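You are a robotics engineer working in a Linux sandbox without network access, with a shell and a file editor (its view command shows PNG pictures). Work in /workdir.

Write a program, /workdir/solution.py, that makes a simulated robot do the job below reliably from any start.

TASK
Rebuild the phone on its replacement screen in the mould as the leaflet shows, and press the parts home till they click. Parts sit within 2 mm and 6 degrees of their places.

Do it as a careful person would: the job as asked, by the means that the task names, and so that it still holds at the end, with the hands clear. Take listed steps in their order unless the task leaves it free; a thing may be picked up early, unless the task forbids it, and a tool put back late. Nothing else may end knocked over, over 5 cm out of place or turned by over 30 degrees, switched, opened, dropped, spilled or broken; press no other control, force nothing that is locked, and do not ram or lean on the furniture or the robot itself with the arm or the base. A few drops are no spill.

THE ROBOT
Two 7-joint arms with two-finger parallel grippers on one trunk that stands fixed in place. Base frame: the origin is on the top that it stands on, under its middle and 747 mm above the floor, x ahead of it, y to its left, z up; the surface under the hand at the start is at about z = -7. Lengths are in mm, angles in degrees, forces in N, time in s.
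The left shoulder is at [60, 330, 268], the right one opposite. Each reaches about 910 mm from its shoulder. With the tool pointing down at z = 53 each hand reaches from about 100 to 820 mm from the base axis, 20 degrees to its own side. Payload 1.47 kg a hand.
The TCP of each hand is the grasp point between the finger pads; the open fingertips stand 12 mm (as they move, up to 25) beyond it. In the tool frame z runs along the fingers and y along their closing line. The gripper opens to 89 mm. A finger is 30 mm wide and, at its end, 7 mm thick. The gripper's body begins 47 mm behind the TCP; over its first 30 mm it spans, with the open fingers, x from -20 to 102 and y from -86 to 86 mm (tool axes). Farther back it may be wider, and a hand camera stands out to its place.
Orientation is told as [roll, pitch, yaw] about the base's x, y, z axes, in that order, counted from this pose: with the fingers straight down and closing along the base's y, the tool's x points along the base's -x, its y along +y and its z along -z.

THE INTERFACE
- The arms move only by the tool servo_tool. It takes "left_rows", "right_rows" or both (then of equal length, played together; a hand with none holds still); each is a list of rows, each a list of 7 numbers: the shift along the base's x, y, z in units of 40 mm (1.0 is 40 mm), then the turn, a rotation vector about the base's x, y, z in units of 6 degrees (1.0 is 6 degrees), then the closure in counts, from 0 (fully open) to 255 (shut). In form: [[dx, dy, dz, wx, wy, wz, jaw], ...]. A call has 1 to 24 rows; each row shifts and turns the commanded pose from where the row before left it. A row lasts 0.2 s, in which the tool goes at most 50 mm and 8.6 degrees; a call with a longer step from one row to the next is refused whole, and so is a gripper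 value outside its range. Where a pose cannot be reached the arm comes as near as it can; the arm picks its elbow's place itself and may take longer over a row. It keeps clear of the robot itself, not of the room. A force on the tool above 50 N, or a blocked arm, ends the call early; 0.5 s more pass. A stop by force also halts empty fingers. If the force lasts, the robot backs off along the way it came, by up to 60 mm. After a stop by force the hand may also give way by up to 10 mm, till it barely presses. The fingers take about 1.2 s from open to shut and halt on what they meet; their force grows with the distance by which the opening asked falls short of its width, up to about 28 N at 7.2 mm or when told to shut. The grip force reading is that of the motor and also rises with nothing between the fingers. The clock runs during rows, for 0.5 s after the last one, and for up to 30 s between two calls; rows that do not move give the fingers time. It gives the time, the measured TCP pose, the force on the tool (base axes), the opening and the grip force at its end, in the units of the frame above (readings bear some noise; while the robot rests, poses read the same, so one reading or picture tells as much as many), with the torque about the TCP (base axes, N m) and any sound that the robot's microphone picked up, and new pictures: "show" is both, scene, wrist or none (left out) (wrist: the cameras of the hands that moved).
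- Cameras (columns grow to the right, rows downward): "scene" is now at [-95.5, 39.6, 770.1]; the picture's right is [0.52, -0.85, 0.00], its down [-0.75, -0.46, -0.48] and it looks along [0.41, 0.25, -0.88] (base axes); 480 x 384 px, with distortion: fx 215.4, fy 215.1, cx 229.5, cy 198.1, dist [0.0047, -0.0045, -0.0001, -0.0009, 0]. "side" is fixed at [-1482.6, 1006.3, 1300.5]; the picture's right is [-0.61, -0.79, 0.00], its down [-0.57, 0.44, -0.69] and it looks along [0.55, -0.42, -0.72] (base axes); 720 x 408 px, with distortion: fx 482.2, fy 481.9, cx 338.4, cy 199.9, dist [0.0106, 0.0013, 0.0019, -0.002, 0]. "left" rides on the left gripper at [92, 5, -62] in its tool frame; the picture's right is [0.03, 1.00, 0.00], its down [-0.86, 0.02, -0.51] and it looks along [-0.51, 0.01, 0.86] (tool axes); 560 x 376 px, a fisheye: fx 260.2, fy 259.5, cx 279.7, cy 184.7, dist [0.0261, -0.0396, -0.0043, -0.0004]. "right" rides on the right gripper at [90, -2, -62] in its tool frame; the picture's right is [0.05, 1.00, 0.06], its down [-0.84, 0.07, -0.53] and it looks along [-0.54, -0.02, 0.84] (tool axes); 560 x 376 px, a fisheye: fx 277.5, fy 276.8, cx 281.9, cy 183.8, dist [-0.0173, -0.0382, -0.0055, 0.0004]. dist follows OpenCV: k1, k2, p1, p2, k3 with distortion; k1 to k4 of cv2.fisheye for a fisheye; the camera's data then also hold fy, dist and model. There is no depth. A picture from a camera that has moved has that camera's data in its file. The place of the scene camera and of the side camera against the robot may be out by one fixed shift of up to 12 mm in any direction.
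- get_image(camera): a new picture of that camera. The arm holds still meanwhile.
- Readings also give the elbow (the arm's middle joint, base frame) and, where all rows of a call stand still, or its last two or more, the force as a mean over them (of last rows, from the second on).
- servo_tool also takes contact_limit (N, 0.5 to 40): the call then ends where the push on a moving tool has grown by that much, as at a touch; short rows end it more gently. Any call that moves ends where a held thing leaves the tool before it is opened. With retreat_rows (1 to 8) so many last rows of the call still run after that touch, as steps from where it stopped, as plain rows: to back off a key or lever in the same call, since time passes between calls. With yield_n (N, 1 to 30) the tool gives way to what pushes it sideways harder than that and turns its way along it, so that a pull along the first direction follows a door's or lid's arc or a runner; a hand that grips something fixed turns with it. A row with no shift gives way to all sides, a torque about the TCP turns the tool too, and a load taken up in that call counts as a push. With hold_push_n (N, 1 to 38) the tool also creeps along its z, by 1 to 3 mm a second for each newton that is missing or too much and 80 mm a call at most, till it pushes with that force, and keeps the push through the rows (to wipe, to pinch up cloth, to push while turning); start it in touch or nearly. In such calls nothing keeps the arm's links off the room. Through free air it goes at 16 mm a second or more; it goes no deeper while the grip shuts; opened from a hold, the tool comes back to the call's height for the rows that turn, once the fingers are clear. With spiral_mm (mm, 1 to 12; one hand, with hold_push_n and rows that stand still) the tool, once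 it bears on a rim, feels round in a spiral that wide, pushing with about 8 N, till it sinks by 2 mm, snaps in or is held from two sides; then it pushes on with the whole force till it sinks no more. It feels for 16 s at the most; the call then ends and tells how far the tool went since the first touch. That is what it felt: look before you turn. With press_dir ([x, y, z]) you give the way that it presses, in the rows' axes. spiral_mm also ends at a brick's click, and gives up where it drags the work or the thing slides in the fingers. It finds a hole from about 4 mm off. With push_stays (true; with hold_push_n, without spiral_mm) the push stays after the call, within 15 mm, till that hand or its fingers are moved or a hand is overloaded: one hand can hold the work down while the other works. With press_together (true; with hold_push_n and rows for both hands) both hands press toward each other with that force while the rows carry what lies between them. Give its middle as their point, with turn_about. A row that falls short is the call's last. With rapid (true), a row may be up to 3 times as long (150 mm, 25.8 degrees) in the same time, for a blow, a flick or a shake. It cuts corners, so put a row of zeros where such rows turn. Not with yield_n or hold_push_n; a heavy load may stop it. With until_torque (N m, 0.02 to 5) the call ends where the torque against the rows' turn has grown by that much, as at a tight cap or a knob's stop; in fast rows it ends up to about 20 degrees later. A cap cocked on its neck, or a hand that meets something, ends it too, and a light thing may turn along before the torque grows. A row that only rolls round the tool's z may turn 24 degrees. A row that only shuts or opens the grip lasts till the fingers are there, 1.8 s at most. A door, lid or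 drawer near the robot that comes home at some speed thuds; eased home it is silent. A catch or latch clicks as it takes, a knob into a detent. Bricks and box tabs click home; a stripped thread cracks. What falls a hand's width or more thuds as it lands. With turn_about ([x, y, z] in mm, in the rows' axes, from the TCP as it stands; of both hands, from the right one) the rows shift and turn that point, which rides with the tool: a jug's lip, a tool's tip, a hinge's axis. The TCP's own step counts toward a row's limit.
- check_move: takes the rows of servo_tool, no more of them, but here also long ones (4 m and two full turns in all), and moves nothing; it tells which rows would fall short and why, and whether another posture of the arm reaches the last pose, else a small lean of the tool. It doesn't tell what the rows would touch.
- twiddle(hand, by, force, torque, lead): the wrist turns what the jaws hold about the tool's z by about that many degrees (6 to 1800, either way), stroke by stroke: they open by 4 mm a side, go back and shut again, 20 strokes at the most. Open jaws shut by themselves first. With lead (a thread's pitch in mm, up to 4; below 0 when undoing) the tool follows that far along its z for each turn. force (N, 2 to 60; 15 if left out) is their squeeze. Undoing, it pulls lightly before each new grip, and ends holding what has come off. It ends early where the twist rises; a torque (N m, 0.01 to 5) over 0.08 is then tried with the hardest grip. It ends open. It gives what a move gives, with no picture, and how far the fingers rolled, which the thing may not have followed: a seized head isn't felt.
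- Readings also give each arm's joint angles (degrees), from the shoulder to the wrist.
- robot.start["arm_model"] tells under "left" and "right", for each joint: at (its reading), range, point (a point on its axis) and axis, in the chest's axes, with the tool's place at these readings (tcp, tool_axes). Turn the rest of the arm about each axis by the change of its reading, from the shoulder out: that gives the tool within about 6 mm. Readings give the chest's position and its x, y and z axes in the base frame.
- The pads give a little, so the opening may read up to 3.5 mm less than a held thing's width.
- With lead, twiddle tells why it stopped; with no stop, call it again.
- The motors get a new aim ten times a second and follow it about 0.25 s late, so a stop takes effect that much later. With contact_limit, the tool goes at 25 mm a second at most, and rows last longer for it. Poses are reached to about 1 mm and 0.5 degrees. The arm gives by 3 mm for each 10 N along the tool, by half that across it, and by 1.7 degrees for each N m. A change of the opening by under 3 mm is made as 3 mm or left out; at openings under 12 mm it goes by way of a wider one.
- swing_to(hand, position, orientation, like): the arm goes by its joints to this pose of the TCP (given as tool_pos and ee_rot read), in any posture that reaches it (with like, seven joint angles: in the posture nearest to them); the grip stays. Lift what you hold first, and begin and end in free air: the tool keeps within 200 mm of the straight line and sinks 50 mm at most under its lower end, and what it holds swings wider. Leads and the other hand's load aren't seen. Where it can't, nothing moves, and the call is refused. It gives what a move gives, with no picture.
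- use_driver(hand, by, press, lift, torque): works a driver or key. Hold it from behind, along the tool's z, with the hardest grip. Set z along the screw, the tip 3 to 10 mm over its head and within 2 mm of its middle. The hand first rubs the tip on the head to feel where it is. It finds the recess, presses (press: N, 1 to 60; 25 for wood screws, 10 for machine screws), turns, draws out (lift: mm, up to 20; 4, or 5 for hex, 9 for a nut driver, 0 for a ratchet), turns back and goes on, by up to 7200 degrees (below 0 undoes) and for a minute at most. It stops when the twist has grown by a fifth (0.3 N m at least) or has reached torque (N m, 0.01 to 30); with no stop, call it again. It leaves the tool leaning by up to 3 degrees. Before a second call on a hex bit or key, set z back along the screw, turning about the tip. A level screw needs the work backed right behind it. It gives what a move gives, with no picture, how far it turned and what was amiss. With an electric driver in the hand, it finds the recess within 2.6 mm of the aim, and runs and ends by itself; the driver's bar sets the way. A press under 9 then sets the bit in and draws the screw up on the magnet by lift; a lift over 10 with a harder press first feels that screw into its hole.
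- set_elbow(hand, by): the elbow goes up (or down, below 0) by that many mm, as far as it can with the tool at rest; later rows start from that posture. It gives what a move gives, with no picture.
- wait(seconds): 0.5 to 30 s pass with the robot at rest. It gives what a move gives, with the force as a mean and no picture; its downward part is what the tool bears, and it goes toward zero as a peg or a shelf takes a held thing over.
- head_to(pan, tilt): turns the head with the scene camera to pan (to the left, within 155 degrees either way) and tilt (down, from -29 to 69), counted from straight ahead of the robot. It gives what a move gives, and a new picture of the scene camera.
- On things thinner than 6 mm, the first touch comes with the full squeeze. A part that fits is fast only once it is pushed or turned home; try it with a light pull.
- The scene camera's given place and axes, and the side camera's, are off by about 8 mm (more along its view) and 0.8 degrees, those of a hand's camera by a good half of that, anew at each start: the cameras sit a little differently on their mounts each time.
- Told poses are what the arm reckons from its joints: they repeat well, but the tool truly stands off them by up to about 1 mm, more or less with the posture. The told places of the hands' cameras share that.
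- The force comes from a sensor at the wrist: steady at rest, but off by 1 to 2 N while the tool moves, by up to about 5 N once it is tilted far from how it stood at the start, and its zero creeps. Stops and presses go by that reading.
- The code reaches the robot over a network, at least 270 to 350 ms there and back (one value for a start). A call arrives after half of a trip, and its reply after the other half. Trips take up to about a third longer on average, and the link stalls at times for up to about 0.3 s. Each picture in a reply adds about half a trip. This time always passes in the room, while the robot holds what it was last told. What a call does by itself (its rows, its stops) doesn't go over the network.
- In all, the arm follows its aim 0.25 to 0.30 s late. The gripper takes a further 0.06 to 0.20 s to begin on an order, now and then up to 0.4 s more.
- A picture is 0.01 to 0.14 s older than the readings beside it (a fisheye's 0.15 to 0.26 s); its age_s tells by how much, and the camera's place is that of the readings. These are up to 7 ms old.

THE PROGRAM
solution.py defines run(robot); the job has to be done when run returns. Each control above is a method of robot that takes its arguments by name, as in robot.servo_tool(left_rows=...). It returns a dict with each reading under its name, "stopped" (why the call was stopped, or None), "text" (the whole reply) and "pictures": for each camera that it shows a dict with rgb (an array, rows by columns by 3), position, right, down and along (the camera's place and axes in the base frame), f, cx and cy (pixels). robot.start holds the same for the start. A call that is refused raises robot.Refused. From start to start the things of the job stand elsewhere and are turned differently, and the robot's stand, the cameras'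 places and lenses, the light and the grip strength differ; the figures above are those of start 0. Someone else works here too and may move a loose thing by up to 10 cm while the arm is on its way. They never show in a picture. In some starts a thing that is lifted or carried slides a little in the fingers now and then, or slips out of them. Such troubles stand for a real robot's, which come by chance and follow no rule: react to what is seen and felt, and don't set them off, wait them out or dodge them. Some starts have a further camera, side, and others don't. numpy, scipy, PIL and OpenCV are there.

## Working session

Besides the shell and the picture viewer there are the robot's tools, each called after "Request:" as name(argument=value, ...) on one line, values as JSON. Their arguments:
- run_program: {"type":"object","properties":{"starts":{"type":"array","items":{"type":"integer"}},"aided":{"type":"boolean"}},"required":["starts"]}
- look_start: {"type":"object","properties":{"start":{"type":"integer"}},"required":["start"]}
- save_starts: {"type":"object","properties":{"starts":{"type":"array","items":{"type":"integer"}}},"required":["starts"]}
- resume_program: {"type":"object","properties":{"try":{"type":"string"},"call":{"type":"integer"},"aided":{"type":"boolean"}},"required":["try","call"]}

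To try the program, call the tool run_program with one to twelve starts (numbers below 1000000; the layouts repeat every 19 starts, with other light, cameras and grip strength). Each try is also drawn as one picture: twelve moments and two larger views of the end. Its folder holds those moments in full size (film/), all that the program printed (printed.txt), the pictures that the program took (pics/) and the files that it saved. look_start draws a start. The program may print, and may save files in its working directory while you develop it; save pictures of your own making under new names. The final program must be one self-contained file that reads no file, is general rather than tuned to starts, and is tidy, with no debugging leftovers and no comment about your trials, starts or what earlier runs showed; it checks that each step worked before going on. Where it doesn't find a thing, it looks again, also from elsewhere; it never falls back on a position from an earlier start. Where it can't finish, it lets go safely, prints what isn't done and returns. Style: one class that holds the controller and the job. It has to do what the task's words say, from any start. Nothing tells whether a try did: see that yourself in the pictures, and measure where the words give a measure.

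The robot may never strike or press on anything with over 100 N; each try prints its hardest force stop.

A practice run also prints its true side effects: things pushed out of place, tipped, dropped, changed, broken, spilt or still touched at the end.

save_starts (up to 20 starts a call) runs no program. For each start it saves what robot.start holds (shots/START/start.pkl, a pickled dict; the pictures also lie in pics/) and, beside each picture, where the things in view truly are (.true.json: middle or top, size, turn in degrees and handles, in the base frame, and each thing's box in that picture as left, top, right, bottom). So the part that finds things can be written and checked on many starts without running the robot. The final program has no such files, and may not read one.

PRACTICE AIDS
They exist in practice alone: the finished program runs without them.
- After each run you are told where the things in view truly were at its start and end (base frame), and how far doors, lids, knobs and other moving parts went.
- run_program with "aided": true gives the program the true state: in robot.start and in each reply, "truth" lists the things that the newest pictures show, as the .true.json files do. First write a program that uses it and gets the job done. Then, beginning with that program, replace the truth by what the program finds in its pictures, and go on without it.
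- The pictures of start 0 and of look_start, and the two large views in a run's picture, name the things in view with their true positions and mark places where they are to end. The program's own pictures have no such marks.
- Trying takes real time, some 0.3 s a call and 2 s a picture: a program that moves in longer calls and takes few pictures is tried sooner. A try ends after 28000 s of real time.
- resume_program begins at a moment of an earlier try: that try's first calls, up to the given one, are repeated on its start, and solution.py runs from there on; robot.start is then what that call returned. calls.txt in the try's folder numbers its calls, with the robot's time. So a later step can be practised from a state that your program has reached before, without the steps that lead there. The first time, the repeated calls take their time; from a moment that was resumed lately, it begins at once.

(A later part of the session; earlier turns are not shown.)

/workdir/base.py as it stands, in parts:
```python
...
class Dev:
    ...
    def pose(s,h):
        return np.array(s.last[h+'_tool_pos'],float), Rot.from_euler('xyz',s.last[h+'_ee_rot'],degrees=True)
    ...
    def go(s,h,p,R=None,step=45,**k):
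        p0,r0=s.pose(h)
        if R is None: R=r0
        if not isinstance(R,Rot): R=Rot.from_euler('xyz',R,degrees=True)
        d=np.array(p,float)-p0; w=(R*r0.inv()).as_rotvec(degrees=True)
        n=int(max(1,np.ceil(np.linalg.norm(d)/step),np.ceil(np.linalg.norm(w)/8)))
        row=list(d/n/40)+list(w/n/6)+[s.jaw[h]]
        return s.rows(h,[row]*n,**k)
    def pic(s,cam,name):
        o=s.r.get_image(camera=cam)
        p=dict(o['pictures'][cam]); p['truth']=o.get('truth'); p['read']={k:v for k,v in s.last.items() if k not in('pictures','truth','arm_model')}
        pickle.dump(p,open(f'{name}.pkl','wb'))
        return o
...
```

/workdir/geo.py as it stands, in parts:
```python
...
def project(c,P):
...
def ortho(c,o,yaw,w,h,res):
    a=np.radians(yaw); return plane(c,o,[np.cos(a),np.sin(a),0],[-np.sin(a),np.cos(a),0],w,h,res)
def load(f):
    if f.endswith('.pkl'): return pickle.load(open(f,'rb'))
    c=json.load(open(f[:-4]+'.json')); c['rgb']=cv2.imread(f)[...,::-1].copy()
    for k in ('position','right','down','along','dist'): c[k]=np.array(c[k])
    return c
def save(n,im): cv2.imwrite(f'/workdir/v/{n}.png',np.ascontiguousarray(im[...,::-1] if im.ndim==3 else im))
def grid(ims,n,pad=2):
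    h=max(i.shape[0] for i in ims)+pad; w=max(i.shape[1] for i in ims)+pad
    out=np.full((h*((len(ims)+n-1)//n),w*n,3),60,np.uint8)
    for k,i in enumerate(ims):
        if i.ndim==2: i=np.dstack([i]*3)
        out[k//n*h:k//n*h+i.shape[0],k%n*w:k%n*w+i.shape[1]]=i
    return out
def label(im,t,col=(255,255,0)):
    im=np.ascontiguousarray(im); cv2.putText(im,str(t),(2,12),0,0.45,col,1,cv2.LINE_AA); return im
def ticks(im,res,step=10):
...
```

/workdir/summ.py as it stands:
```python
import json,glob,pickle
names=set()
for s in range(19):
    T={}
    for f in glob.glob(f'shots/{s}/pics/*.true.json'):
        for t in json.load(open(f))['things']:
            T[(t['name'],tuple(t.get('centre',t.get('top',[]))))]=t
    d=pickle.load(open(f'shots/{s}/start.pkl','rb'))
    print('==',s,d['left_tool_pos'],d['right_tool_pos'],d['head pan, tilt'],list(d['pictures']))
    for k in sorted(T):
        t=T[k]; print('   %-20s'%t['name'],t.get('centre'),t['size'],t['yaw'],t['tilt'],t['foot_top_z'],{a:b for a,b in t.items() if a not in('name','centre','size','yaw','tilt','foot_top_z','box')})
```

View /workdir/v/a.png

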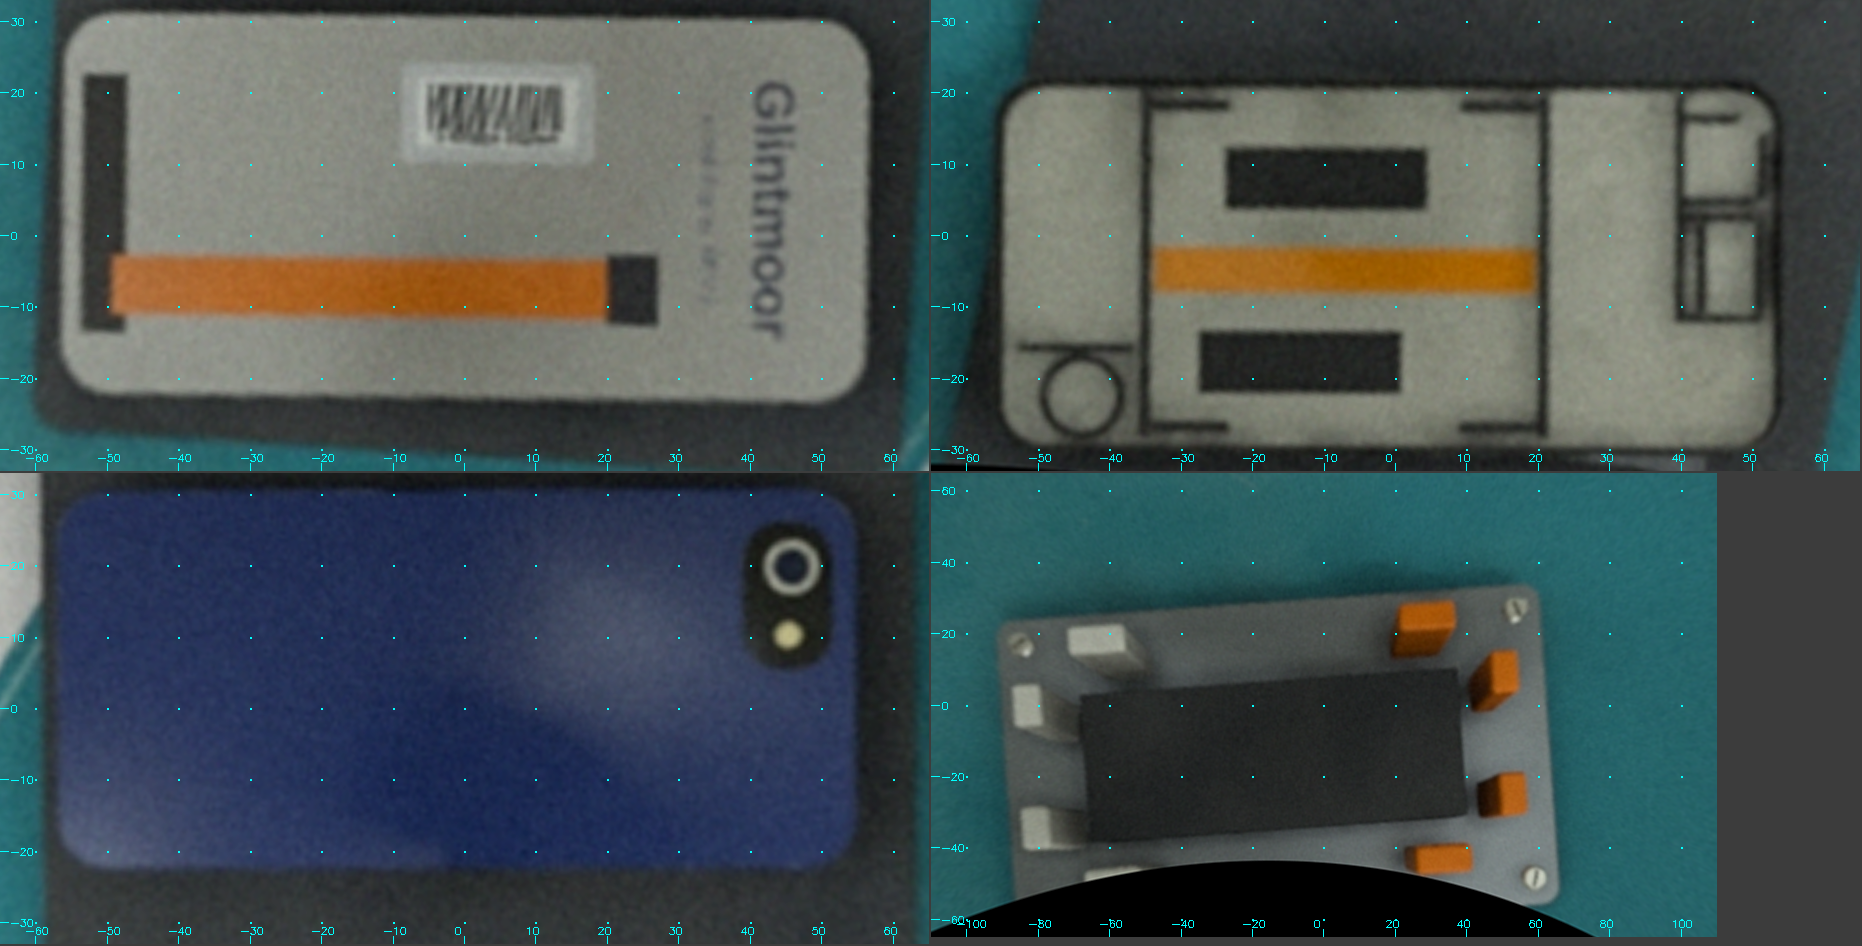

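View /workdir/v/b.png

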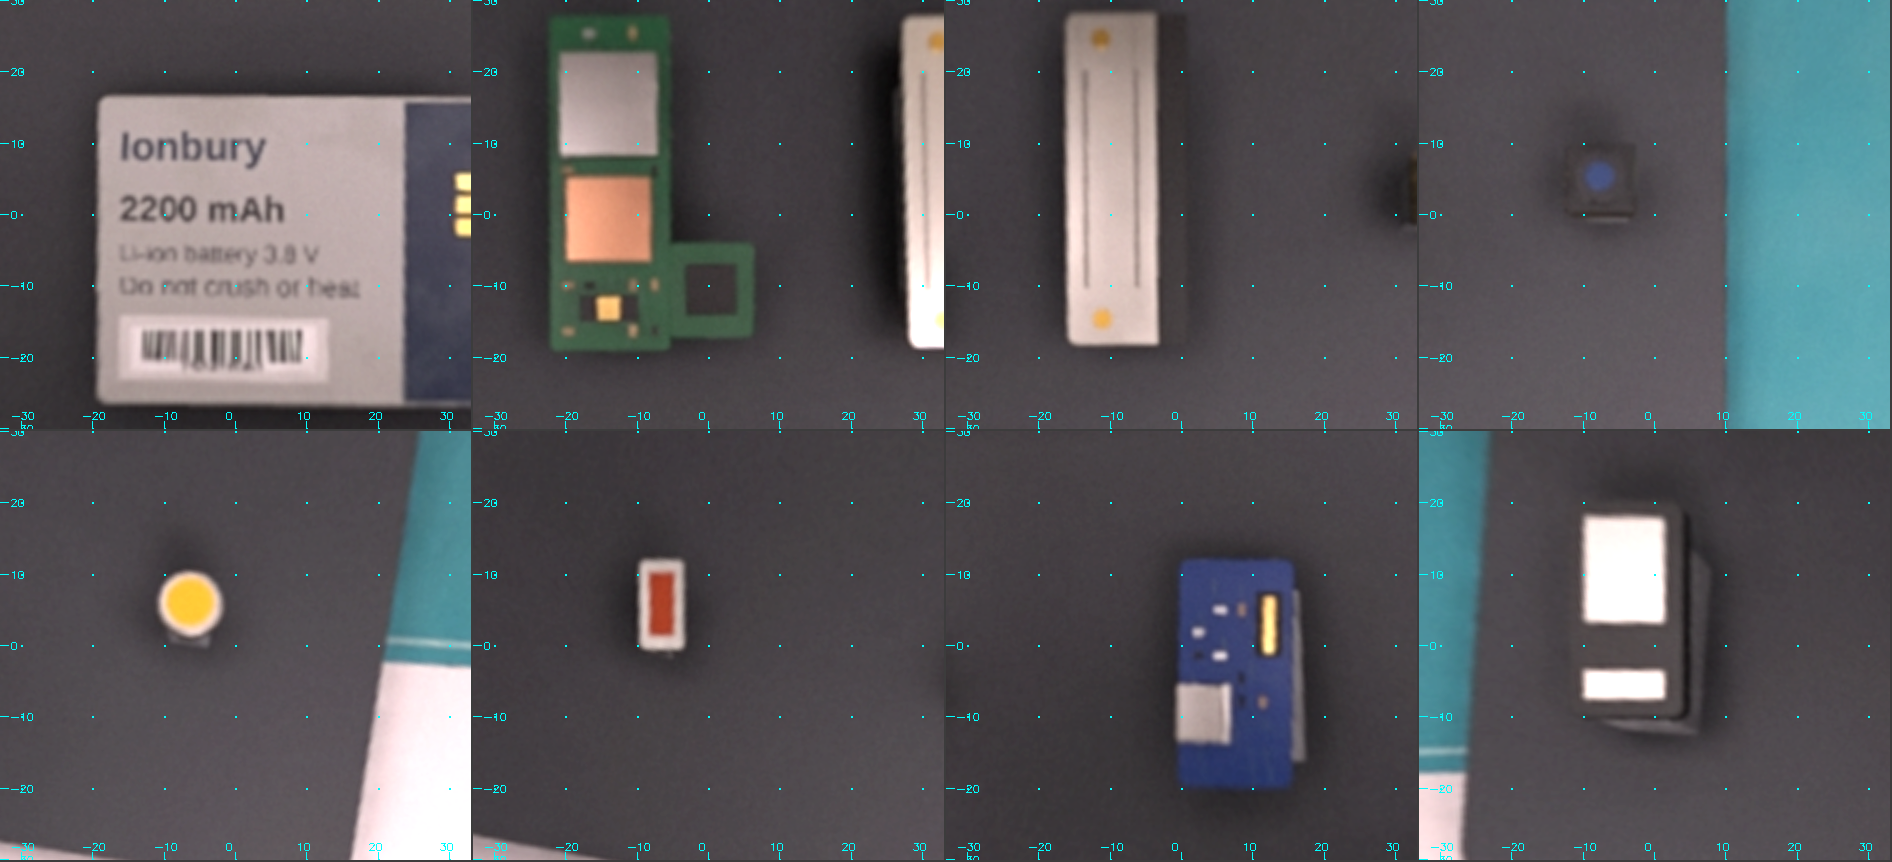

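View /workdir/v/c.png

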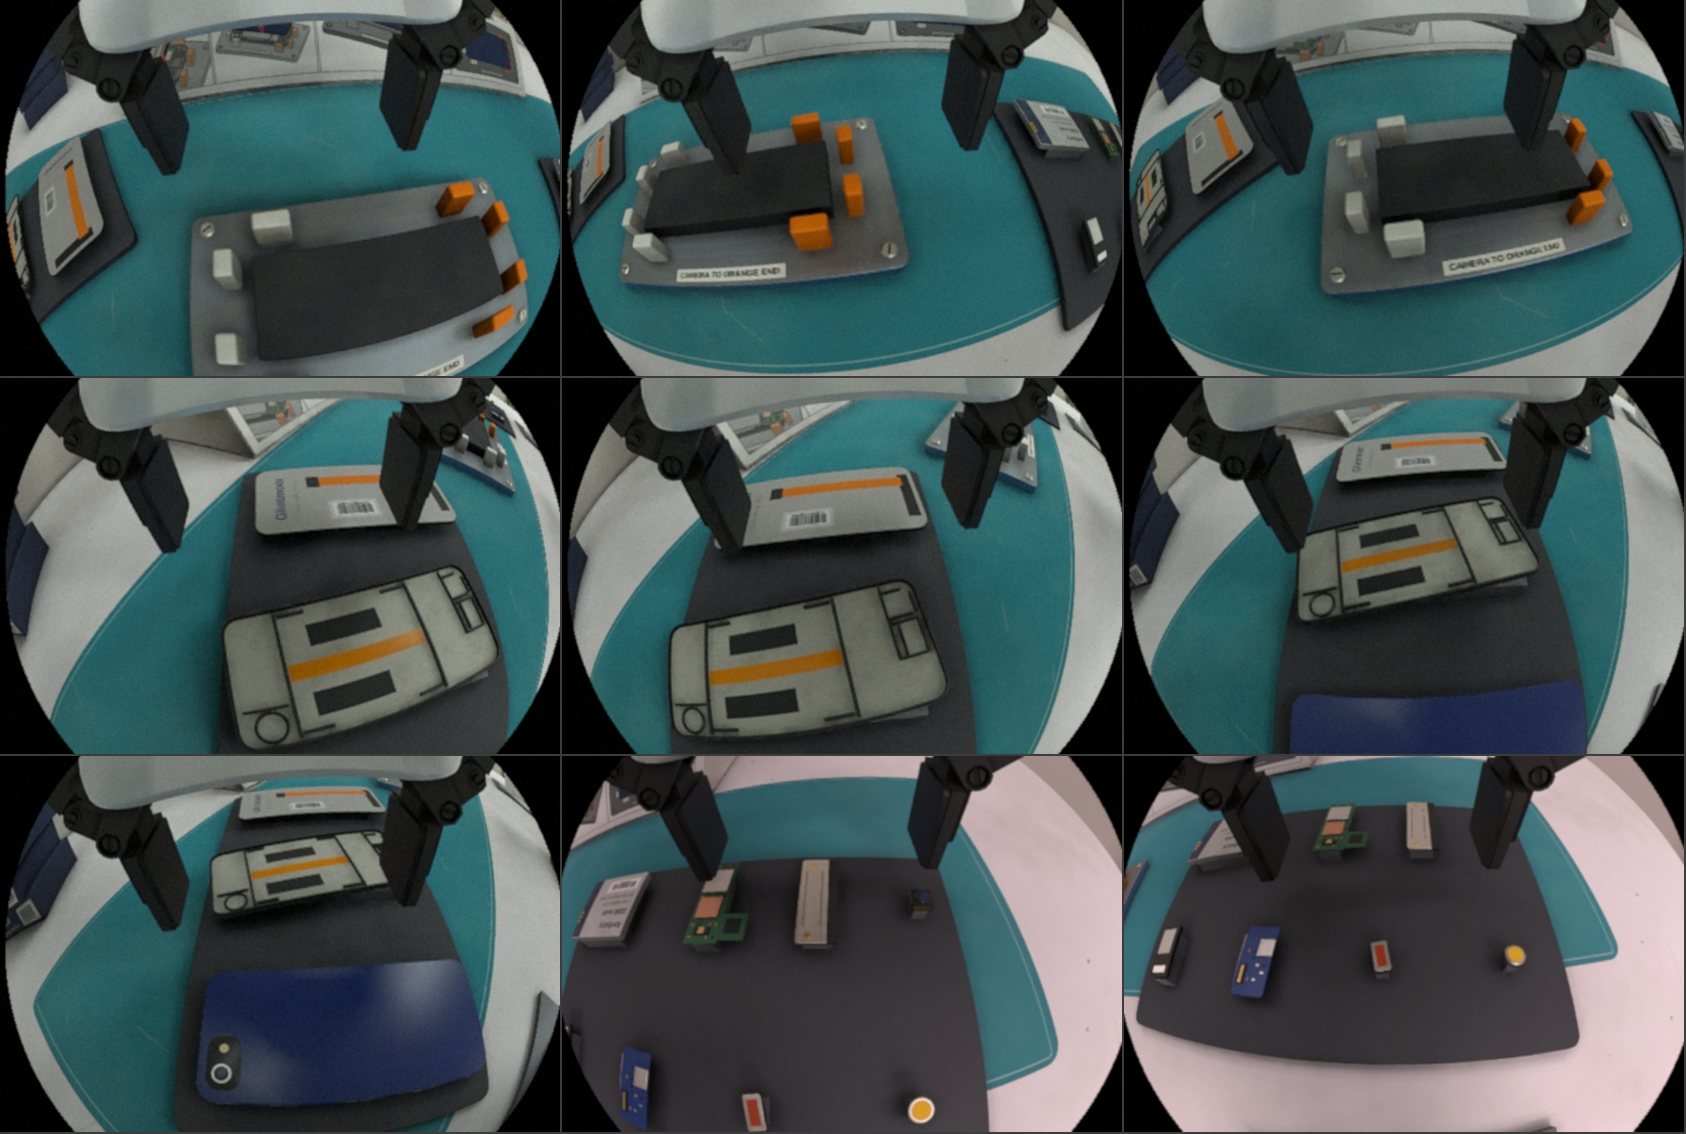

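```bash
cd /workdir
cat >> base.py <<'E'
    def az(s,h,p): return np.degrees(np.arctan2(p[1]-(330 if h=='left' else -330),p[0]-60))
    def gow(s,h,p,yaw,tilt=(0,0),**k):
        wrap=lambda a:(a+180)%360-180
        p0,r0=s.pose(h); p=np.array(p,float); e0=r0.as_euler('xyz',degrees=True)
        w0=wrap(e0[2]-s.az(h,p0)+180); w1=wrap(yaw-s.az(h,p)+180)
        dy=w1-w0+s.az(h,p)-s.az(h,p0)
        e1=np.array([tilt[0],tilt[1],e0[2]+dy])
        n=int(max(1,np.ceil(np.linalg.norm(p-p0)/40),np.ceil(np.linalg.norm(e1-e0)/7)))
        Rs=[Rot.from_euler('xyz',e0+(e1-e0)*i/n,degrees=True) for i in range(n+1)]
        rows=[list((p-p0)/n/40)+list((Rs[i+1]*Rs[i].inv()).as_rotvec(degrees=True)/6)+[s.jaw[h]] for i in range(n)]
        return s.rows(h,rows+[[0]*6+[s.jaw[h]]]*2,**k)
    def grip(s,h,j,n=1):
        s.jaw[h]=j; return s.rows(h,[[0]*6+[j]]*n)
    def rel(s,h,d,n=1,w=(0,0,0),**k):
        return s.rows(h,[list(np.array(d)/n/40)+list(np.array(w)/n/6)+[s.jaw[h]]]*n,**k)
    def show(s,h,t=''):
        L=s.last
        extra=[l for l in L['text'].split('\n') if not l.startswith(('left_','right_','chest','head','clock')) and 'joints allow' not in l]
        print(t,L['clock'],L[h+'_tool_pos'],L[h+'_ee_rot'],'F',L[h+'_force'],'w',L[h+'_gripper_width'],L[h+'_finger_force'],extra)
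E
cat > e3.py <<'E'
def run(robot):
    d=Dev(robot)
    M=np.array([290,-5,12.])
    for h in ('left','right'):
        p,_=d.pose(h)
        d.go(h,[p[0],p[1],340]); d.gow(h,[300,0,300],d.az(h,M)+180+(-140 if h=='left' else 140))
        ws=[-140,-100,-50,0,50,100,140,90,45,0,-45,-90,-90,-90,-90,-90]
        for i,w in enumerate(ws):
            if h=='right': w=-w
            yaw=d.az(h,M)+180+w; a=np.radians(yaw); e=np.array([np.cos(a),np.sin(a),0]); f=np.array([-e[1],e[0],0])
            u,z=(25,60) if i<7 else (0,110) if i<12 else (20,70)
            tilt={12:(20,0),13:(-20,0),14:(0,20),15:(0,-15)}.get(i,(0,0))
            d.gow(h,M+u*e+[0,0,z]+f*(20*(i%3-1)),yaw,tilt); d.show(h,i); print(d.last[h+'_joint angles'])
            d.pic(h,f'{h}{i}')
        d.gow(h,M+[0,0,50],yaw)
        for j in (255,230,200,170,140,100,60,0) if h=='left' else (255,140,0):
            d.grip(h,j,2); d.show(h,f'jaw {j}')
            d.pic(h,f'{h}jaw{j}')
            d.gow(h,M+[0,0,34],90 if h=='left' else -90)
            d.rel(h,[0,0,-30],20,contact_limit=2); d.show(h,'touch')
            d.last=robot.wait(seconds=0.5); d.show(h,'wait')
            if j==255:
                for k in range(4):
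                    d.rel(h,[0,0,-1],1); d.show(h,'deeper')
            d.rel(h,[0,0,25],2)
        if h=='left':
            print({k:v for k,v in d.last.items() if k not in ('text','pictures','truth')})
            for dd in ([0,0,0],[0,0,0],[.2,0,0],[.2,0,0],[.2,0,0],[-.2,0,0],[-.2,0,0],[0,.5,0],[0,.5,0],[0,-.5,0],[0,-1,0],[0,0,.3],[0,0,.3],[0,0,-.3],[10,0,0],[0,0,0],[-10,0,0],[0,0,0]):
                d.rel(h,dd); d.show(h,dd)
            d.gow(h,[300,0,300],90); d.gow(h,[250,650,300],180)
E
cat base.py e3.py > solution.py
```

```text
(no output)
```

Request:
run_program(starts=[9], aided=true)

```text
start 9: the program ran to its end; ended at 258 s after 166 calls; force stops 0; side effects: none; picture: runs/004_start9/film.png
truly, at the start (base frame, mm): replacement screen middle [357.0, 187.0, 11.0], turned 38.0 degrees; small earpiece middle [220.0, -326.0, 12.0], turned -82.0 degrees; coin motor middle [217.0, -382.0, 12.0], turned -84.0 degrees; middle frame middle [310.0, 268.0, 12.0], turned -134.0 degrees; green main board middle [313.0, -304.0, 11.0], turned -95.0 degrees; square camera middle [304.0, -399.0, 13.0], turned -93.0 degrees; blue socket board middle [222.0, -269.0, 11.0], turned 85.0 degrees; black loudspeaker middle [228.0, -203.0, 12.0], turned -89.0 degrees; flat battery middle [319.0, -217.0, 12.0], turned 86.0 degrees; steel shield middle [309.0, -351.0, 11.0], turned -94.0 degrees; blue rear cover middle [248.0, 343.0, 9.0], turned 34.0 degrees; leaflet middle [544.0, -41.0, 128.0], turned -90.0 degrees
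truly, at the end (base frame, mm): replacement screen middle [357.0, 187.0, 11.0], turned 38.0 degrees; middle frame middle [310.0, 268.0, 12.0], turned -134.0 degrees; green main board middle [313.0, -304.0, 11.0], turned -95.0 degrees; blue socket board middle [222.0, -269.0, 11.0], turned 85.0 degrees; black loudspeaker middle [228.0, -203.0, 12.0], turned -89.0 degrees; flat battery middle [319.0, -217.0, 12.0], turned 86.0 degrees; steel shield middle [309.0, -351.0, 11.0], turned -94.0 degrees; blue rear cover middle [248.0, 343.0, 9.0], turned 34.0 degrees; leaflet middle [544.0, -41.0, 128.0], turned -90.0 degrees; shell rest middle [305.0, 267.0, 3.0], turned -55.0 degrees; component rest middle [266.0, -295.0, 3.0], turned -93.0 degrees
4.8, -93.1]
13 215.7 [306.7, -16.4, 81.9] [-20.1, 0.2, -35.1] F [-0.6, -0.1, 0.1] w 88.8 0.1 []
[59.5, 14.4, -7.6, 123.0, 1.2, 62.8, -93.9]
14 218.4 [318.5, -0.4, 81.8] [0.1, 19.7, -35.5] F [-0.5, -0.2, 0.1] w 88.8 0.0 []
[49.9, 7.3, -5.8, 135.1, 29.0, 45.1, -122.4]
15 221.1 [294.2, -32.9, 82.2] [0.1, -14.6, -35.4] F [-0.4, 0.0, -0.1] w 88.8 0.1 []
[58.3, -1.3, -0.8, 145.9, -23.9, 38.5, -67.9]
jaw 255 226.0 [290.4, -5.0, 62.2] [-0.1, -0.2, -35.3] F [-0.3, -0.1, 0.1] w 0.0 20.0 []
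STOP stopped in row 6 (right hand): the force on the tool changed by as much as was asked; the commanded pose now lies on the row's line, as far along as the tool got
touch 231.2 [290.1, -4.8, 40.9] [-0.1, 0.1, -89.9] F [-0.5, -0.4, 0.6] w 0.0 19.9 ["stopped in row 6 (right hand): the force on the tool changed by as much as was asked; the commanded pose now lies on the row's line, as far along as the tool got"]
wait 232.5 [290.2, -4.7, 40.9] [-0.1, 0.2, -89.9] F [-0.3, 0.0, 0.2] w 0.0 20.2 []
deeper 233.6 [290.2, -4.7, 40.9] [-0.1, 0.1, -89.9] F [-0.9, -0.7, 2.7] w 0.0 19.9 []
deeper 234.7 [290.2, -4.7, 40.9] [-0.1, 0.0, -89.9] F [-1.6, -1.6, 5.1] w 0.0 19.9 []
deeper 235.8 [290.2, -4.7, 40.8] [-0.1, 0.0, -89.9] F [-2.2, -2.7, 7.8] w 0.0 19.7 []
deeper 236.8 [290.2, -4.7, 40.8] [-0.1, 0.0, -89.9] F [-2.9, -3.7, 10.3] w 0.0 20.3 []
jaw 140 239.9 [290.5, -5.5, 61.3] [-0.1, 0.2, -89.9] F [-0.1, 0.1, -0.1] w 40.0 0.1 []
STOP stopped in row 6 (right hand): the force on the tool changed by as much as was asked; the commanded pose now lies on the row's line, as far along as the tool got
touch 243.9 [289.6, -4.4, 40.3] [0.0, -0.2, -89.9] F [-0.2, -0.7, 0.6] w 40.0 0.6 ["stopped in row 6 (right hand): the force on the tool changed by as much as was asked; the commanded pose now lies on the row's line, as far along as the tool got"]
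wait 245.2 [289.7, -4.3, 40.4] [0.0, -0.2, -89.9] F [-0.2, -0.5, 0.3] w 40.0 0.3 []
jaw 0 248.6 [289.4, -5.0, 65.3] [0.0, -0.2, -89.9] F [-0.3, -0.2, -0.2] w 88.5 0.1 []
STOP stopped in row 20 (right hand): the force on the tool changed by as much as was asked; the commanded pose now lies on the row's line, as far along as the tool got
touch 255.7 [290.1, -4.5, 17.3] [0.0, 0.2, -89.9] F [-0.2, -0.3, 0.6] w 88.5 0.1 ["stopped in row 20 (right hand): the force on the tool changed by as much as was asked; the commanded pose now lies on the row's line, as far along as the tool got"]
wait 257.0 [290.0, -4.5, 17.3] [-0.1, 0.2, -89.9] F [-0.1, -0.1, 0.6] w 88.5 0.1 []
```

```bash
cd /workdir; grep -v ^STOP runs/004_start9/printed.txt | sed 's/\["stopped in row.*//' | head -80 | cut -c1-900 | awk 'NR>32 || NR%2==0'; python3 -c "
from geo import *
D='runs/004_start9/'
save('c',grid([load(D+k+'.pkl')['rgb'][::-1,::-1] for k in ('left1','left4','right2','right14','leftjaw255','leftjaw170')],3))
"
```

```text
[23.9, 10.5, 31.4, 134.5, -9.0, 36.9, -133.6]
[24.3, 5.3, 27.5, 140.6, -4.6, 34.6, -99.9]
[26.7, -1.5, 28.0, 148.0, 1.2, 33.4, -51.9]
[25.1, -0.1, 27.4, 146.6, 0.5, 33.4, -3.5]
[28.4, 1.5, 29.8, 144.9, -1.5, 33.6, 53.9]
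[32.3, 8.6, 25.7, 136.2, -5.9, 36.3, 107.3]
[36.2, 5.4, 23.4, 140.1, -3.4, 34.9, 146.4]
[32.9, -3.2, 22.5, 139.5, 1.7, 43.1, 89.0]
[34.4, -0.1, 23.1, 136.1, -0.2, 44.0, 46.9]
[32.7, -3.1, 20.0, 139.3, 1.4, 43.5, -3.8]
[35.3, -3.1, 20.3, 139.4, 1.5, 43.3, -45.9]
[37.4, -6.6, 18.1, 142.8, 2.8, 43.8, -92.5]
[37.5, 19.5, 16.8, 116.5, -6.7, 65.0, -87.0]
[36.6, -3.7, 18.2, 157.9, 12.3, 5.7, -102.7]
[35.4, 2.2, 8.9, 141.7, 28.5, 43.7, -123.4]
[46.3, 7.1, 12.0, 135.4, -24.9, 41.5, -67.9]
jaw 255 56.6 [290.2, -4.8, 61.6] [-0.3, -0.2, 34.6] F [0.0, -0.1, -0.2] w 0.0 20.5 []
touch 61.8 [290.1, -4.7, 40.4] [-0.1, 0.1, 90.2] F [-0.4, 0.2, 0.5] w 0.0 21.0 
wait 63.1 [290.1, -4.7, 40.4] [-0.1, 0.1, 90.1] F [-0.3, 0.1, 0.3] w 0.0 20.6 []
deeper 64.2 [290.1, -4.7, 40.4] [-0.1, 0.0, 90.2] F [-0.9, 0.6, 2.5] w 0.0 20.7 []
deeper 65.3 [290.1, -4.7, 40.4] [-0.1, 0.0, 90.2] F [-1.5, 1.7, 5.2] w 0.0 21.1 []
deeper 66.3 [290.1, -4.7, 40.4] [-0.1, 0.0, 90.2] F [-2.2, 2.8, 7.6] w 0.0 20.8 []
deeper 67.4 [290.1, -4.7, 40.4] [0.0, 0.0, 90.2] F [-2.9, 3.7, 10.2] w 0.0 20.7 []
jaw 230 70.1 [289.6, -4.7, 61.5] [-0.1, 0.1, 90.1] F [-0.2, -0.1, -0.4] w 10.0 0.0 []
touch 73.9 [290.4, -5.0, 41.3] [0.0, 0.0, 90.2] F [-0.1, -0.2, -0.2] w 4.0 0.1 
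wait 75.2 [290.3, -5.1, 41.5] [0.0, 0.0, 90.1] F [-0.1, -0.3, 0.0] w 8.0 0.0 []
jaw 200 78.2 [290.0, -4.9, 66.3] [0.1, 0.1, 89.9] F [-0.1, -0.1, -0.4] w 19.2 0.0 []
touch 81.9 [290.2, -5.4, 41.7] [0.1, 0.0, 89.9] F [-0.3, -0.2, 0.4] w 19.2 0.0 
wait 83.2 [290.2, -5.4, 41.7] [0.1, 0.0, 89.9] F [-0.1, -0.2, 0.2] w 19.2 0.0 []
jaw 170 85.9 [290.3, -5.0, 66.7] [0.1, 0.1, 89.9] F [0.0, -0.2, -0.3] w 29.2 0.1 []
touch 89.7 [290.3, -5.2, 41.1] [0.1, -0.1, 90.2] F [0.1, 0.6, 0.6] w 29.2 0.0 
wait 91.0 [290.4, -5.4, 41.1] [0.1, -0.1, 90.2] F [-0.2, 0.2, 0.2] w 29.2 0.0 []
jaw 140 93.9 [289.3, -5.2, 66.3] [0.1, -0.1, 90.2] F [-0.1, 0.0, -0.3] w 40.0 0.1 []
touch 97.8 [289.7, -4.9, 39.9] [0.2, -0.1, 90.2] F [-2.3, -0.5, 0.0] w 40.5 0.8 
wait 99.1 [289.7, -4.9, 39.9] [0.2, -0.1, 90.3] F [-2.6, -0.5, -0.1] w 40.8 1.4 []
jaw 100 102.0 [290.1, -5.0, 65.0] [0.1, 0.0, 89.9] F [-0.3, -0.2, -0.2] w 54.0 0.0 []
touch 107.6 [290.6, -5.1, 27.0] [0.0, 0.0, 89.9] F [-0.1, 0.1, 0.1] w 54.0 0.0 
wait 108.9 [290.6, -5.1, 27.0] [0.1, 0.0, 89.9] F [-0.2, 0.0, 0.0] w 54.0 0.0 []
jaw 60 111.8 [290.3, -4.9, 52.2] [0.1, 0.0, 89.9] F [-0.2, 0.0, -0.4] w 68.0 0.0 []
touch 117.9 [290.2, -5.4, 24.4] [-0.4, -0.1, 89.9] F [-0.3, 0.0, 0.3] w 68.5 0.2 
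wait 119.2 [290.2, -5.4, 24.4] [-0.4, -0.1, 89.9] F [-0.3, 0.0, 0.3] w 68.5 0.1 []
jaw 0 122.1 [290.0, -4.9, 49.4] [-0.4, -0.1, 89.9] F [-0.1, -0.1, -0.2] w 88.8 0.2 []
touch 129.2 [290.4, -5.4, 17.2] [0.1, 0.0, 90.4] F [-0.4, -0.1, 0.4] w 88.8 0.2 
wait 130.5 [290.4, -5.4, 17.2] [0.1, 0.0, 90.4] F [-0.2, 0.0, 0.2] w 88.8 0.4 []
{'stopped': None, 'clock': 131.8, 'left_tool_pos': [290.0, -4.7, 42.2], 'left_ee_rot': [0.1, 0.0, 90.4], 'left_force': [-0.1, -0.1, -0.4], 'left_ft_torque': [0.02, -0.01, -0.01], 'left_gripper_width': 88.8, 'left_finger_force': 0.0, 'left_joint angles': [42.3, 8.8, 12.8, 142.2, -3.9, 29.4, -31.3], 'left_elbow': [123.1, 257.1, 550.0], 'right_tool_pos': [254.2, -680.5, 330.0], 'right_ee_rot': [0.0, 0.0, 0.1], 'right_force': [-0.4, -0.2, 0.0], 'right_ft_torque': [0.04, -0.05, 0.01], 'right_gripper_width': 88.8, 'right_finger_force': 0.0, 'right_joint angles': [-60.7, -15.2, -0.3, 115.9, -0.1, 79.3, 119.0], 'right_elbow': [47.0, -307.0, 564.9], "left joints allow a turn about the tool's z of": [150.0, -210.0], 'chest position': [0.0, -0.0, 268.1], 'chest axes': [[1.0, 0.0, 0.0], [0.0, 1.0, 0.0], [0.0, 0.0, 1.0]], 'head pan, tilt': [2.7, 62.4]}
[0, 0, 0] 132.8 [290.2, -5.0, 42.0] [0.1, 0.0, 90.4] F [-0.1, -0.1, -0.3] w 88.8 0.1 []
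[0, 0, 0] 133.9 [290.2, -5.0, 42.1] [0.1, 0.0, 90.4] F [-0.2, -0.1, -0.3] w 88.8 0.0 []
[0.2, 0, 0] 135.0 [290.2, -5.0, 42.1] [0.1, 0.0, 90.4] F [-0.2, -0.1, -0.2] w 88.8 0.0 []
[0.2, 0, 0] 136.0 [290.2, -5.0, 42.1] [0.1, 0.0, 90.4] F [-0.3, -0.1, -0.3] w 88.8 0.0 []
[0.2, 0, 0] 137.1 [290.9, -5.2, 41.9] [0.1, 0.0, 90.4] F [-0.2, -0.1, -0.4] w 88.8 0.2 []
[-0.2, 0, 0] 138.1 [290.9, -5.2, 41.9] [0.1, 0.0, 90.4] F [-0.2, -0.2, -0.4] w 88.8 0.1 []
[-0.2, 0, 0] 139.2 [290.9, -5.2, 41.9] [0.1, 0.0, 90.4] F [-0.3, -0.1, -0.4] w 88.8 0.0 []
[0, 0.5, 0] 140.3 [290.9, -5.2, 41.9] [0.1, 0.0, 90.4] F [-0.3, -0.1, -0.4] w 88.8 0.1 []
[0, 0.5, 0] 141.4 [290.0, -4.1, 42.1] [0.1, 0.0, 90.4] F [-0.2, -0.2, -0.2] w 88.8 0.0 []
[0, -0.5, 0] 142.4 [289.9, -4.9, 42.0] [0.1, -0.1, 90.4] F [-0.2, -0.1, -0.3] w 88.8 0.0 []
[0, -1, 0] 143.5 [290.1, -5.8, 42.0] [0.1, 0.0, 90.4] F [-0.4, 0.0, -0.2] w 88.8 0.0 []
[0, 0, 0.3] 144.5 [290.1, -5.8, 42.0] [0.1, 0.0, 90.4] F [-0.3, 0.0, -0.2] w 88.8 0.0 []
[0, 0, 0.3] 145.6 [289.9, -6.1, 42.9] [0.1, 0.0, 90.4] F [-0.2, -0.2, -0.3] w 88.8 0.0 []
[0, 0, -0.3] 146.6 [289.9, -6.1, 42.8] [0.1, 0.0, 90.4] F [-0.2, -0.1, -0.3] w 88.8 0.0 []
[10, 0, 0] 147.7 [300.2, -5.6, 42.7] [0.1, 0.0, 90.4] F [-0.3, -0.2, -0.3] w 88.8 0.1 []
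[0, 0, 0] 148.8 [299.9, -5.5, 42.6] [0.1, 0.0, 90.4] F [-0.3, 0.0, -0.3] w 88.8 0.1 []
[-10, 0, 0] 149.8 [290.1, -5.7, 42.4] [0.0, 0.0, 90.4] F [-0.2, -0.2, 0.0] w 88.8 0.1 []
[0, 0, 0] 150.9 [290.2, -5.7, 42.3] [0.1, 0.0, 90.4] F [-0.2, -0.1, -0.1] w 88.8 0.1 []
0 175.5 [319.0, -18.6, 72.8] [0.1, -0.3, 14.5] F [-0.5, -0.1, 0.0] w 88.8 0.1 []
```

View /workdir/v/c.png

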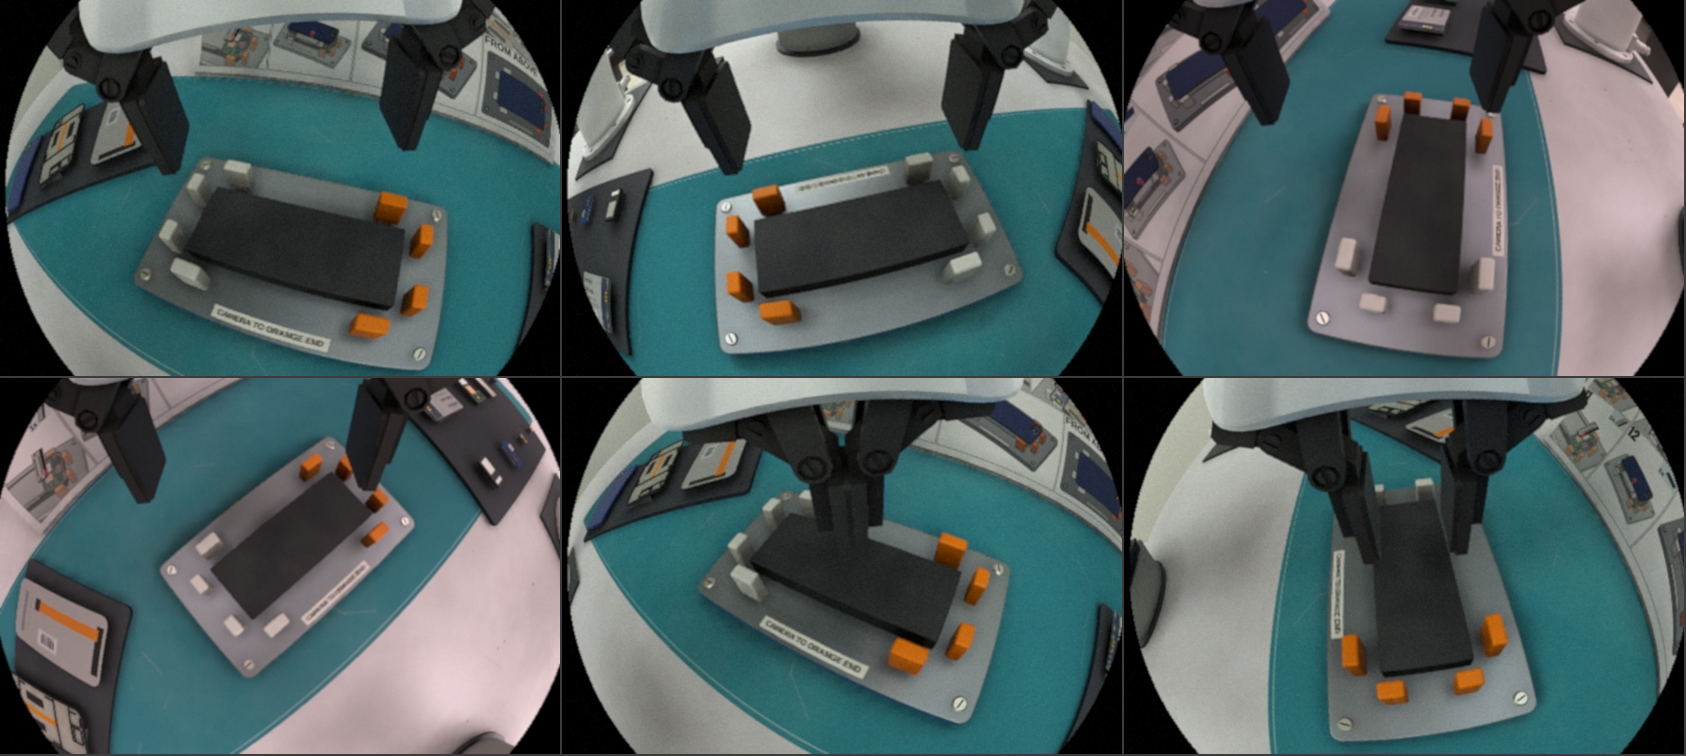

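```bash
cd /workdir; cat > ba1.py <<'E'
from geo import *
from scipy.optimize import least_squares
from scipy.spatial.transform import Rotation as Rot
D='runs/004_start9/'
def fix(c,x):
    c=dict(c); R=np.array([c['right'],c['down'],c['along']]).T
    c['position']=c['position']+R@x[:3]; R=R@Rot.from_rotvec(np.radians(x[3:6])).as_matrix()
    c['right'],c['down'],c['along']=R.T
    if len(x)>6:
        c['f']*=1+x[6]/100; c['fy']*=1+x[6]/100; c['cx']+=x[7]; c['cy']+=x[8]; c['dist']=c['dist']+[x[9]/100,0,0,0]
    return c
if __name__=='__main__':
  a=np.radians(-88.5); Rm=np.array([[np.cos(a),-np.sin(a),0],[np.sin(a),np.cos(a),0],[0,0,1]])
  out={}
  for h in ('left','right'):
    C=[load(D+f'{h}{i}.pkl') for i in range(16)]
    P=np.array([[sx*72,sy*40,0] for sx in(-1,1) for sy in(-1,1)])@Rm.T+[286,-5,5]
    x=np.zeros(6)
    for it,rad in enumerate((14,8,3,2)):
        obs=[]
        for i,c in enumerate(C):
            cc=fix(c,x)
            for j,p in enumerate(P):
                uv=project(cc,p)
                if not(12<uv[1]<364): continue
                res=.2;S=2*(rad+6)+res; o=ortho(cc,p,0,S,S,res).astype(np.float32); g=o[...,0]+o[...,1]-o[...,2]*.9
                yy,xx=np.mgrid[-25:26,-25:26]*res; T=np.clip((3-np.hypot(xx,yy))/.8+.5,0,1).astype(np.float32)
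                m=cv2.matchTemplate(g,T,cv2.TM_CCOEFF_NORMED); _,v,_,(u0,v0)=cv2.minMaxLoc(m)
                if v<.7 or min(u0,v0)==0 or max(u0,v0)==m.shape[0]-1: continue
                sub=lambda a,b,c:(a-c)/(2*(a-2*b+c))
                du=u0+sub(*m[v0,u0-1:u0+2])-(m.shape[1]-1)/2; dv=v0+sub(*m[v0-1:v0+2,u0])-(m.shape[0]-1)/2
                obs.append((i,j,project(cc,p+[du*res,-dv*res,0])))
        def f(q,n=6):
            CC=[fix(c,q[:n]) for c in C]; PP=q[n:].reshape(4,3)
            return np.concatenate([project(CC[i],PP[j])-uv for i,j,uv in obs])
        r=least_squares(f,np.r_[x,P.ravel()],loss='soft_l1',f_scale=.5); x=r.x[:6]; P=r.x[6:].reshape(4,3)
        print(h,len(obs),np.round(x,2),'med',np.median(abs(r.fun)).round(3))
    print(P.round(2),P.mean(0),np.linalg.norm(P[0]-P[1]),np.linalg.norm(P[0]-P[2]),np.degrees(np.arctan2(*(P[2]+P[3]-P[0]-P[1])[1::-1])))
    out[h]=x
    r=least_squares(lambda q:f(q,10),np.r_[x,0,0,0,0,P.ravel()],loss='soft_l1',f_scale=.5); P=r.x[10:].reshape(4,3);print('intr',r.x[:10].round(2),np.median(abs(r.fun)).round(3)); print(P.round(2),P.mean(0),np.linalg.norm(P[0]-P[1]),np.linalg.norm(P[0]-P[2]))
    for i in range(16): print(i,np.round(np.mean([r.fun[2*k:2*k+2] for k,o in enumerate(obs) if o[0]==i],0),2),end=' ')
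    print(); out[h+'10']=r.x[:10]
  pickle.dump(out,open('cal9.pkl','wb'))
E
python3 ba1.py
```

```text
left 57 [ 0.83  5.49 -3.94 -0.08  0.21 -0.24] med 0.164
left 53 [ 0.95  5.57 -3.99 -0.07  0.17 -0.18] med 0.153
left 53 [ 0.95  5.57 -3.98 -0.07  0.17 -0.18] med 0.155
left 53 [ 0.95  5.57 -3.98 -0.07  0.17 -0.18] med 0.153
[[244.02  68.18   5.79]
 [325.72  71.95   5.37]
 [250.69 -80.83   6.89]
 [332.01 -78.04   5.86]] [288.10994158  -4.68604665   5.97542318] 81.78495108265129 149.16386690897085 -87.52066200424703
intr [ 0.93  5.62 -3.04 -0.22  0.23 -0.19 -0.12  0.22  0.8  -0.57] 0.146
[[244.11  68.03   5.82]
 [325.63  71.77   5.44]
 [250.75 -80.74   6.87]
 [331.92 -77.84   5.97]] [288.1036366   -4.69373311   6.02430508] 81.6015505294194 148.9267991322501
0 [ 0.12 -0.04] 1 [-0.13 -0.07] 2 [-0.31 -0.18] 3 [-0.26  0.2 ] 4 [-0.25 -0.14] 5 [-0.12  0.01] 6 [0.65 0.12] 7 [0.09 0.  ] 8 [0.17 0.12] 9 [0.17 0.08] 10 [ 0.29 -0.25] 11 [ 0.09 -0.26] 12 [-0.04  0.38] 13 [0.36 0.06] 14 [-0.06 -0.12] 15 [-0.05  0.13] 
right 56 [-6.74 -3.1  -8.63 -0.2  -0.3  -0.29] med 0.211
right 55 [-6.74 -3.14 -8.7  -0.21 -0.31 -0.26] med 0.243
right 55 [-6.73 -3.14 -8.68 -0.2  -0.32 -0.26] med 0.237
right 55 [-6.73 -3.14 -8.68 -0.2  -0.32 -0.26] med 0.237
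[[244.33  68.67   6.14]
 [326.29  72.22   5.96]
 [250.39 -81.29   6.73]
 [332.17 -78.11   6.31]] [288.29577027  -4.62845671   6.28536697] 82.04414170955602 150.0914186141915 -87.72265490308303
intr [-6.79 -3.22 -8.47  0.06 -0.36 -0.27 -0.45 -0.25 -1.28  0.43] 0.229
[[244.23  68.82   6.17]
 [326.38  72.38   6.01]
 [250.32 -81.45   6.8 ]
 [332.28 -78.27   6.36]] [288.30180991  -4.6284308    6.33518127] 82.22596459407386 150.39889750302305
0 [0.01 0.04] 1 [-0.13 -0.22] 2 [-0.02 -0.18] 3 [-0.24 -0.03] 4 [-0.15 -0.08] 5 [-0.28  0.39] 6 [-0.17 -0.19] 7 [-0.2  -0.13] 8 [ 0.33 -0.09] 9 [ 0.12 -0.07] 10 [-0.2 -0.1] 11 [0.13 0.07] 12 [0.26 0.09] 13 [0.26 0.31] 14 [0.02 0.14] 15 [0.92 1.42] 
```

```bash
cd /workdir
python3 -c "
from ba1 import *
cal=pickle.load(open('cal9.pkl','rb'))
C=[fix(load(f'runs/004_start9/{h}{i}.pkl'),cal[h]) for h in ('left','right') for i in range(12)]
ims=[]
for z in (5.2,16.5,21,25):
    m=np.median([ortho(c,[288.2,-4.65,z],-87.6,180,110,.2) for c in C],0)
    ims.append(label(ticks(np.clip(m*1.3,0,255).astype(np.uint8),.2),z))
save('a',grid(ims,2))
"
```

```text
(no output)
```

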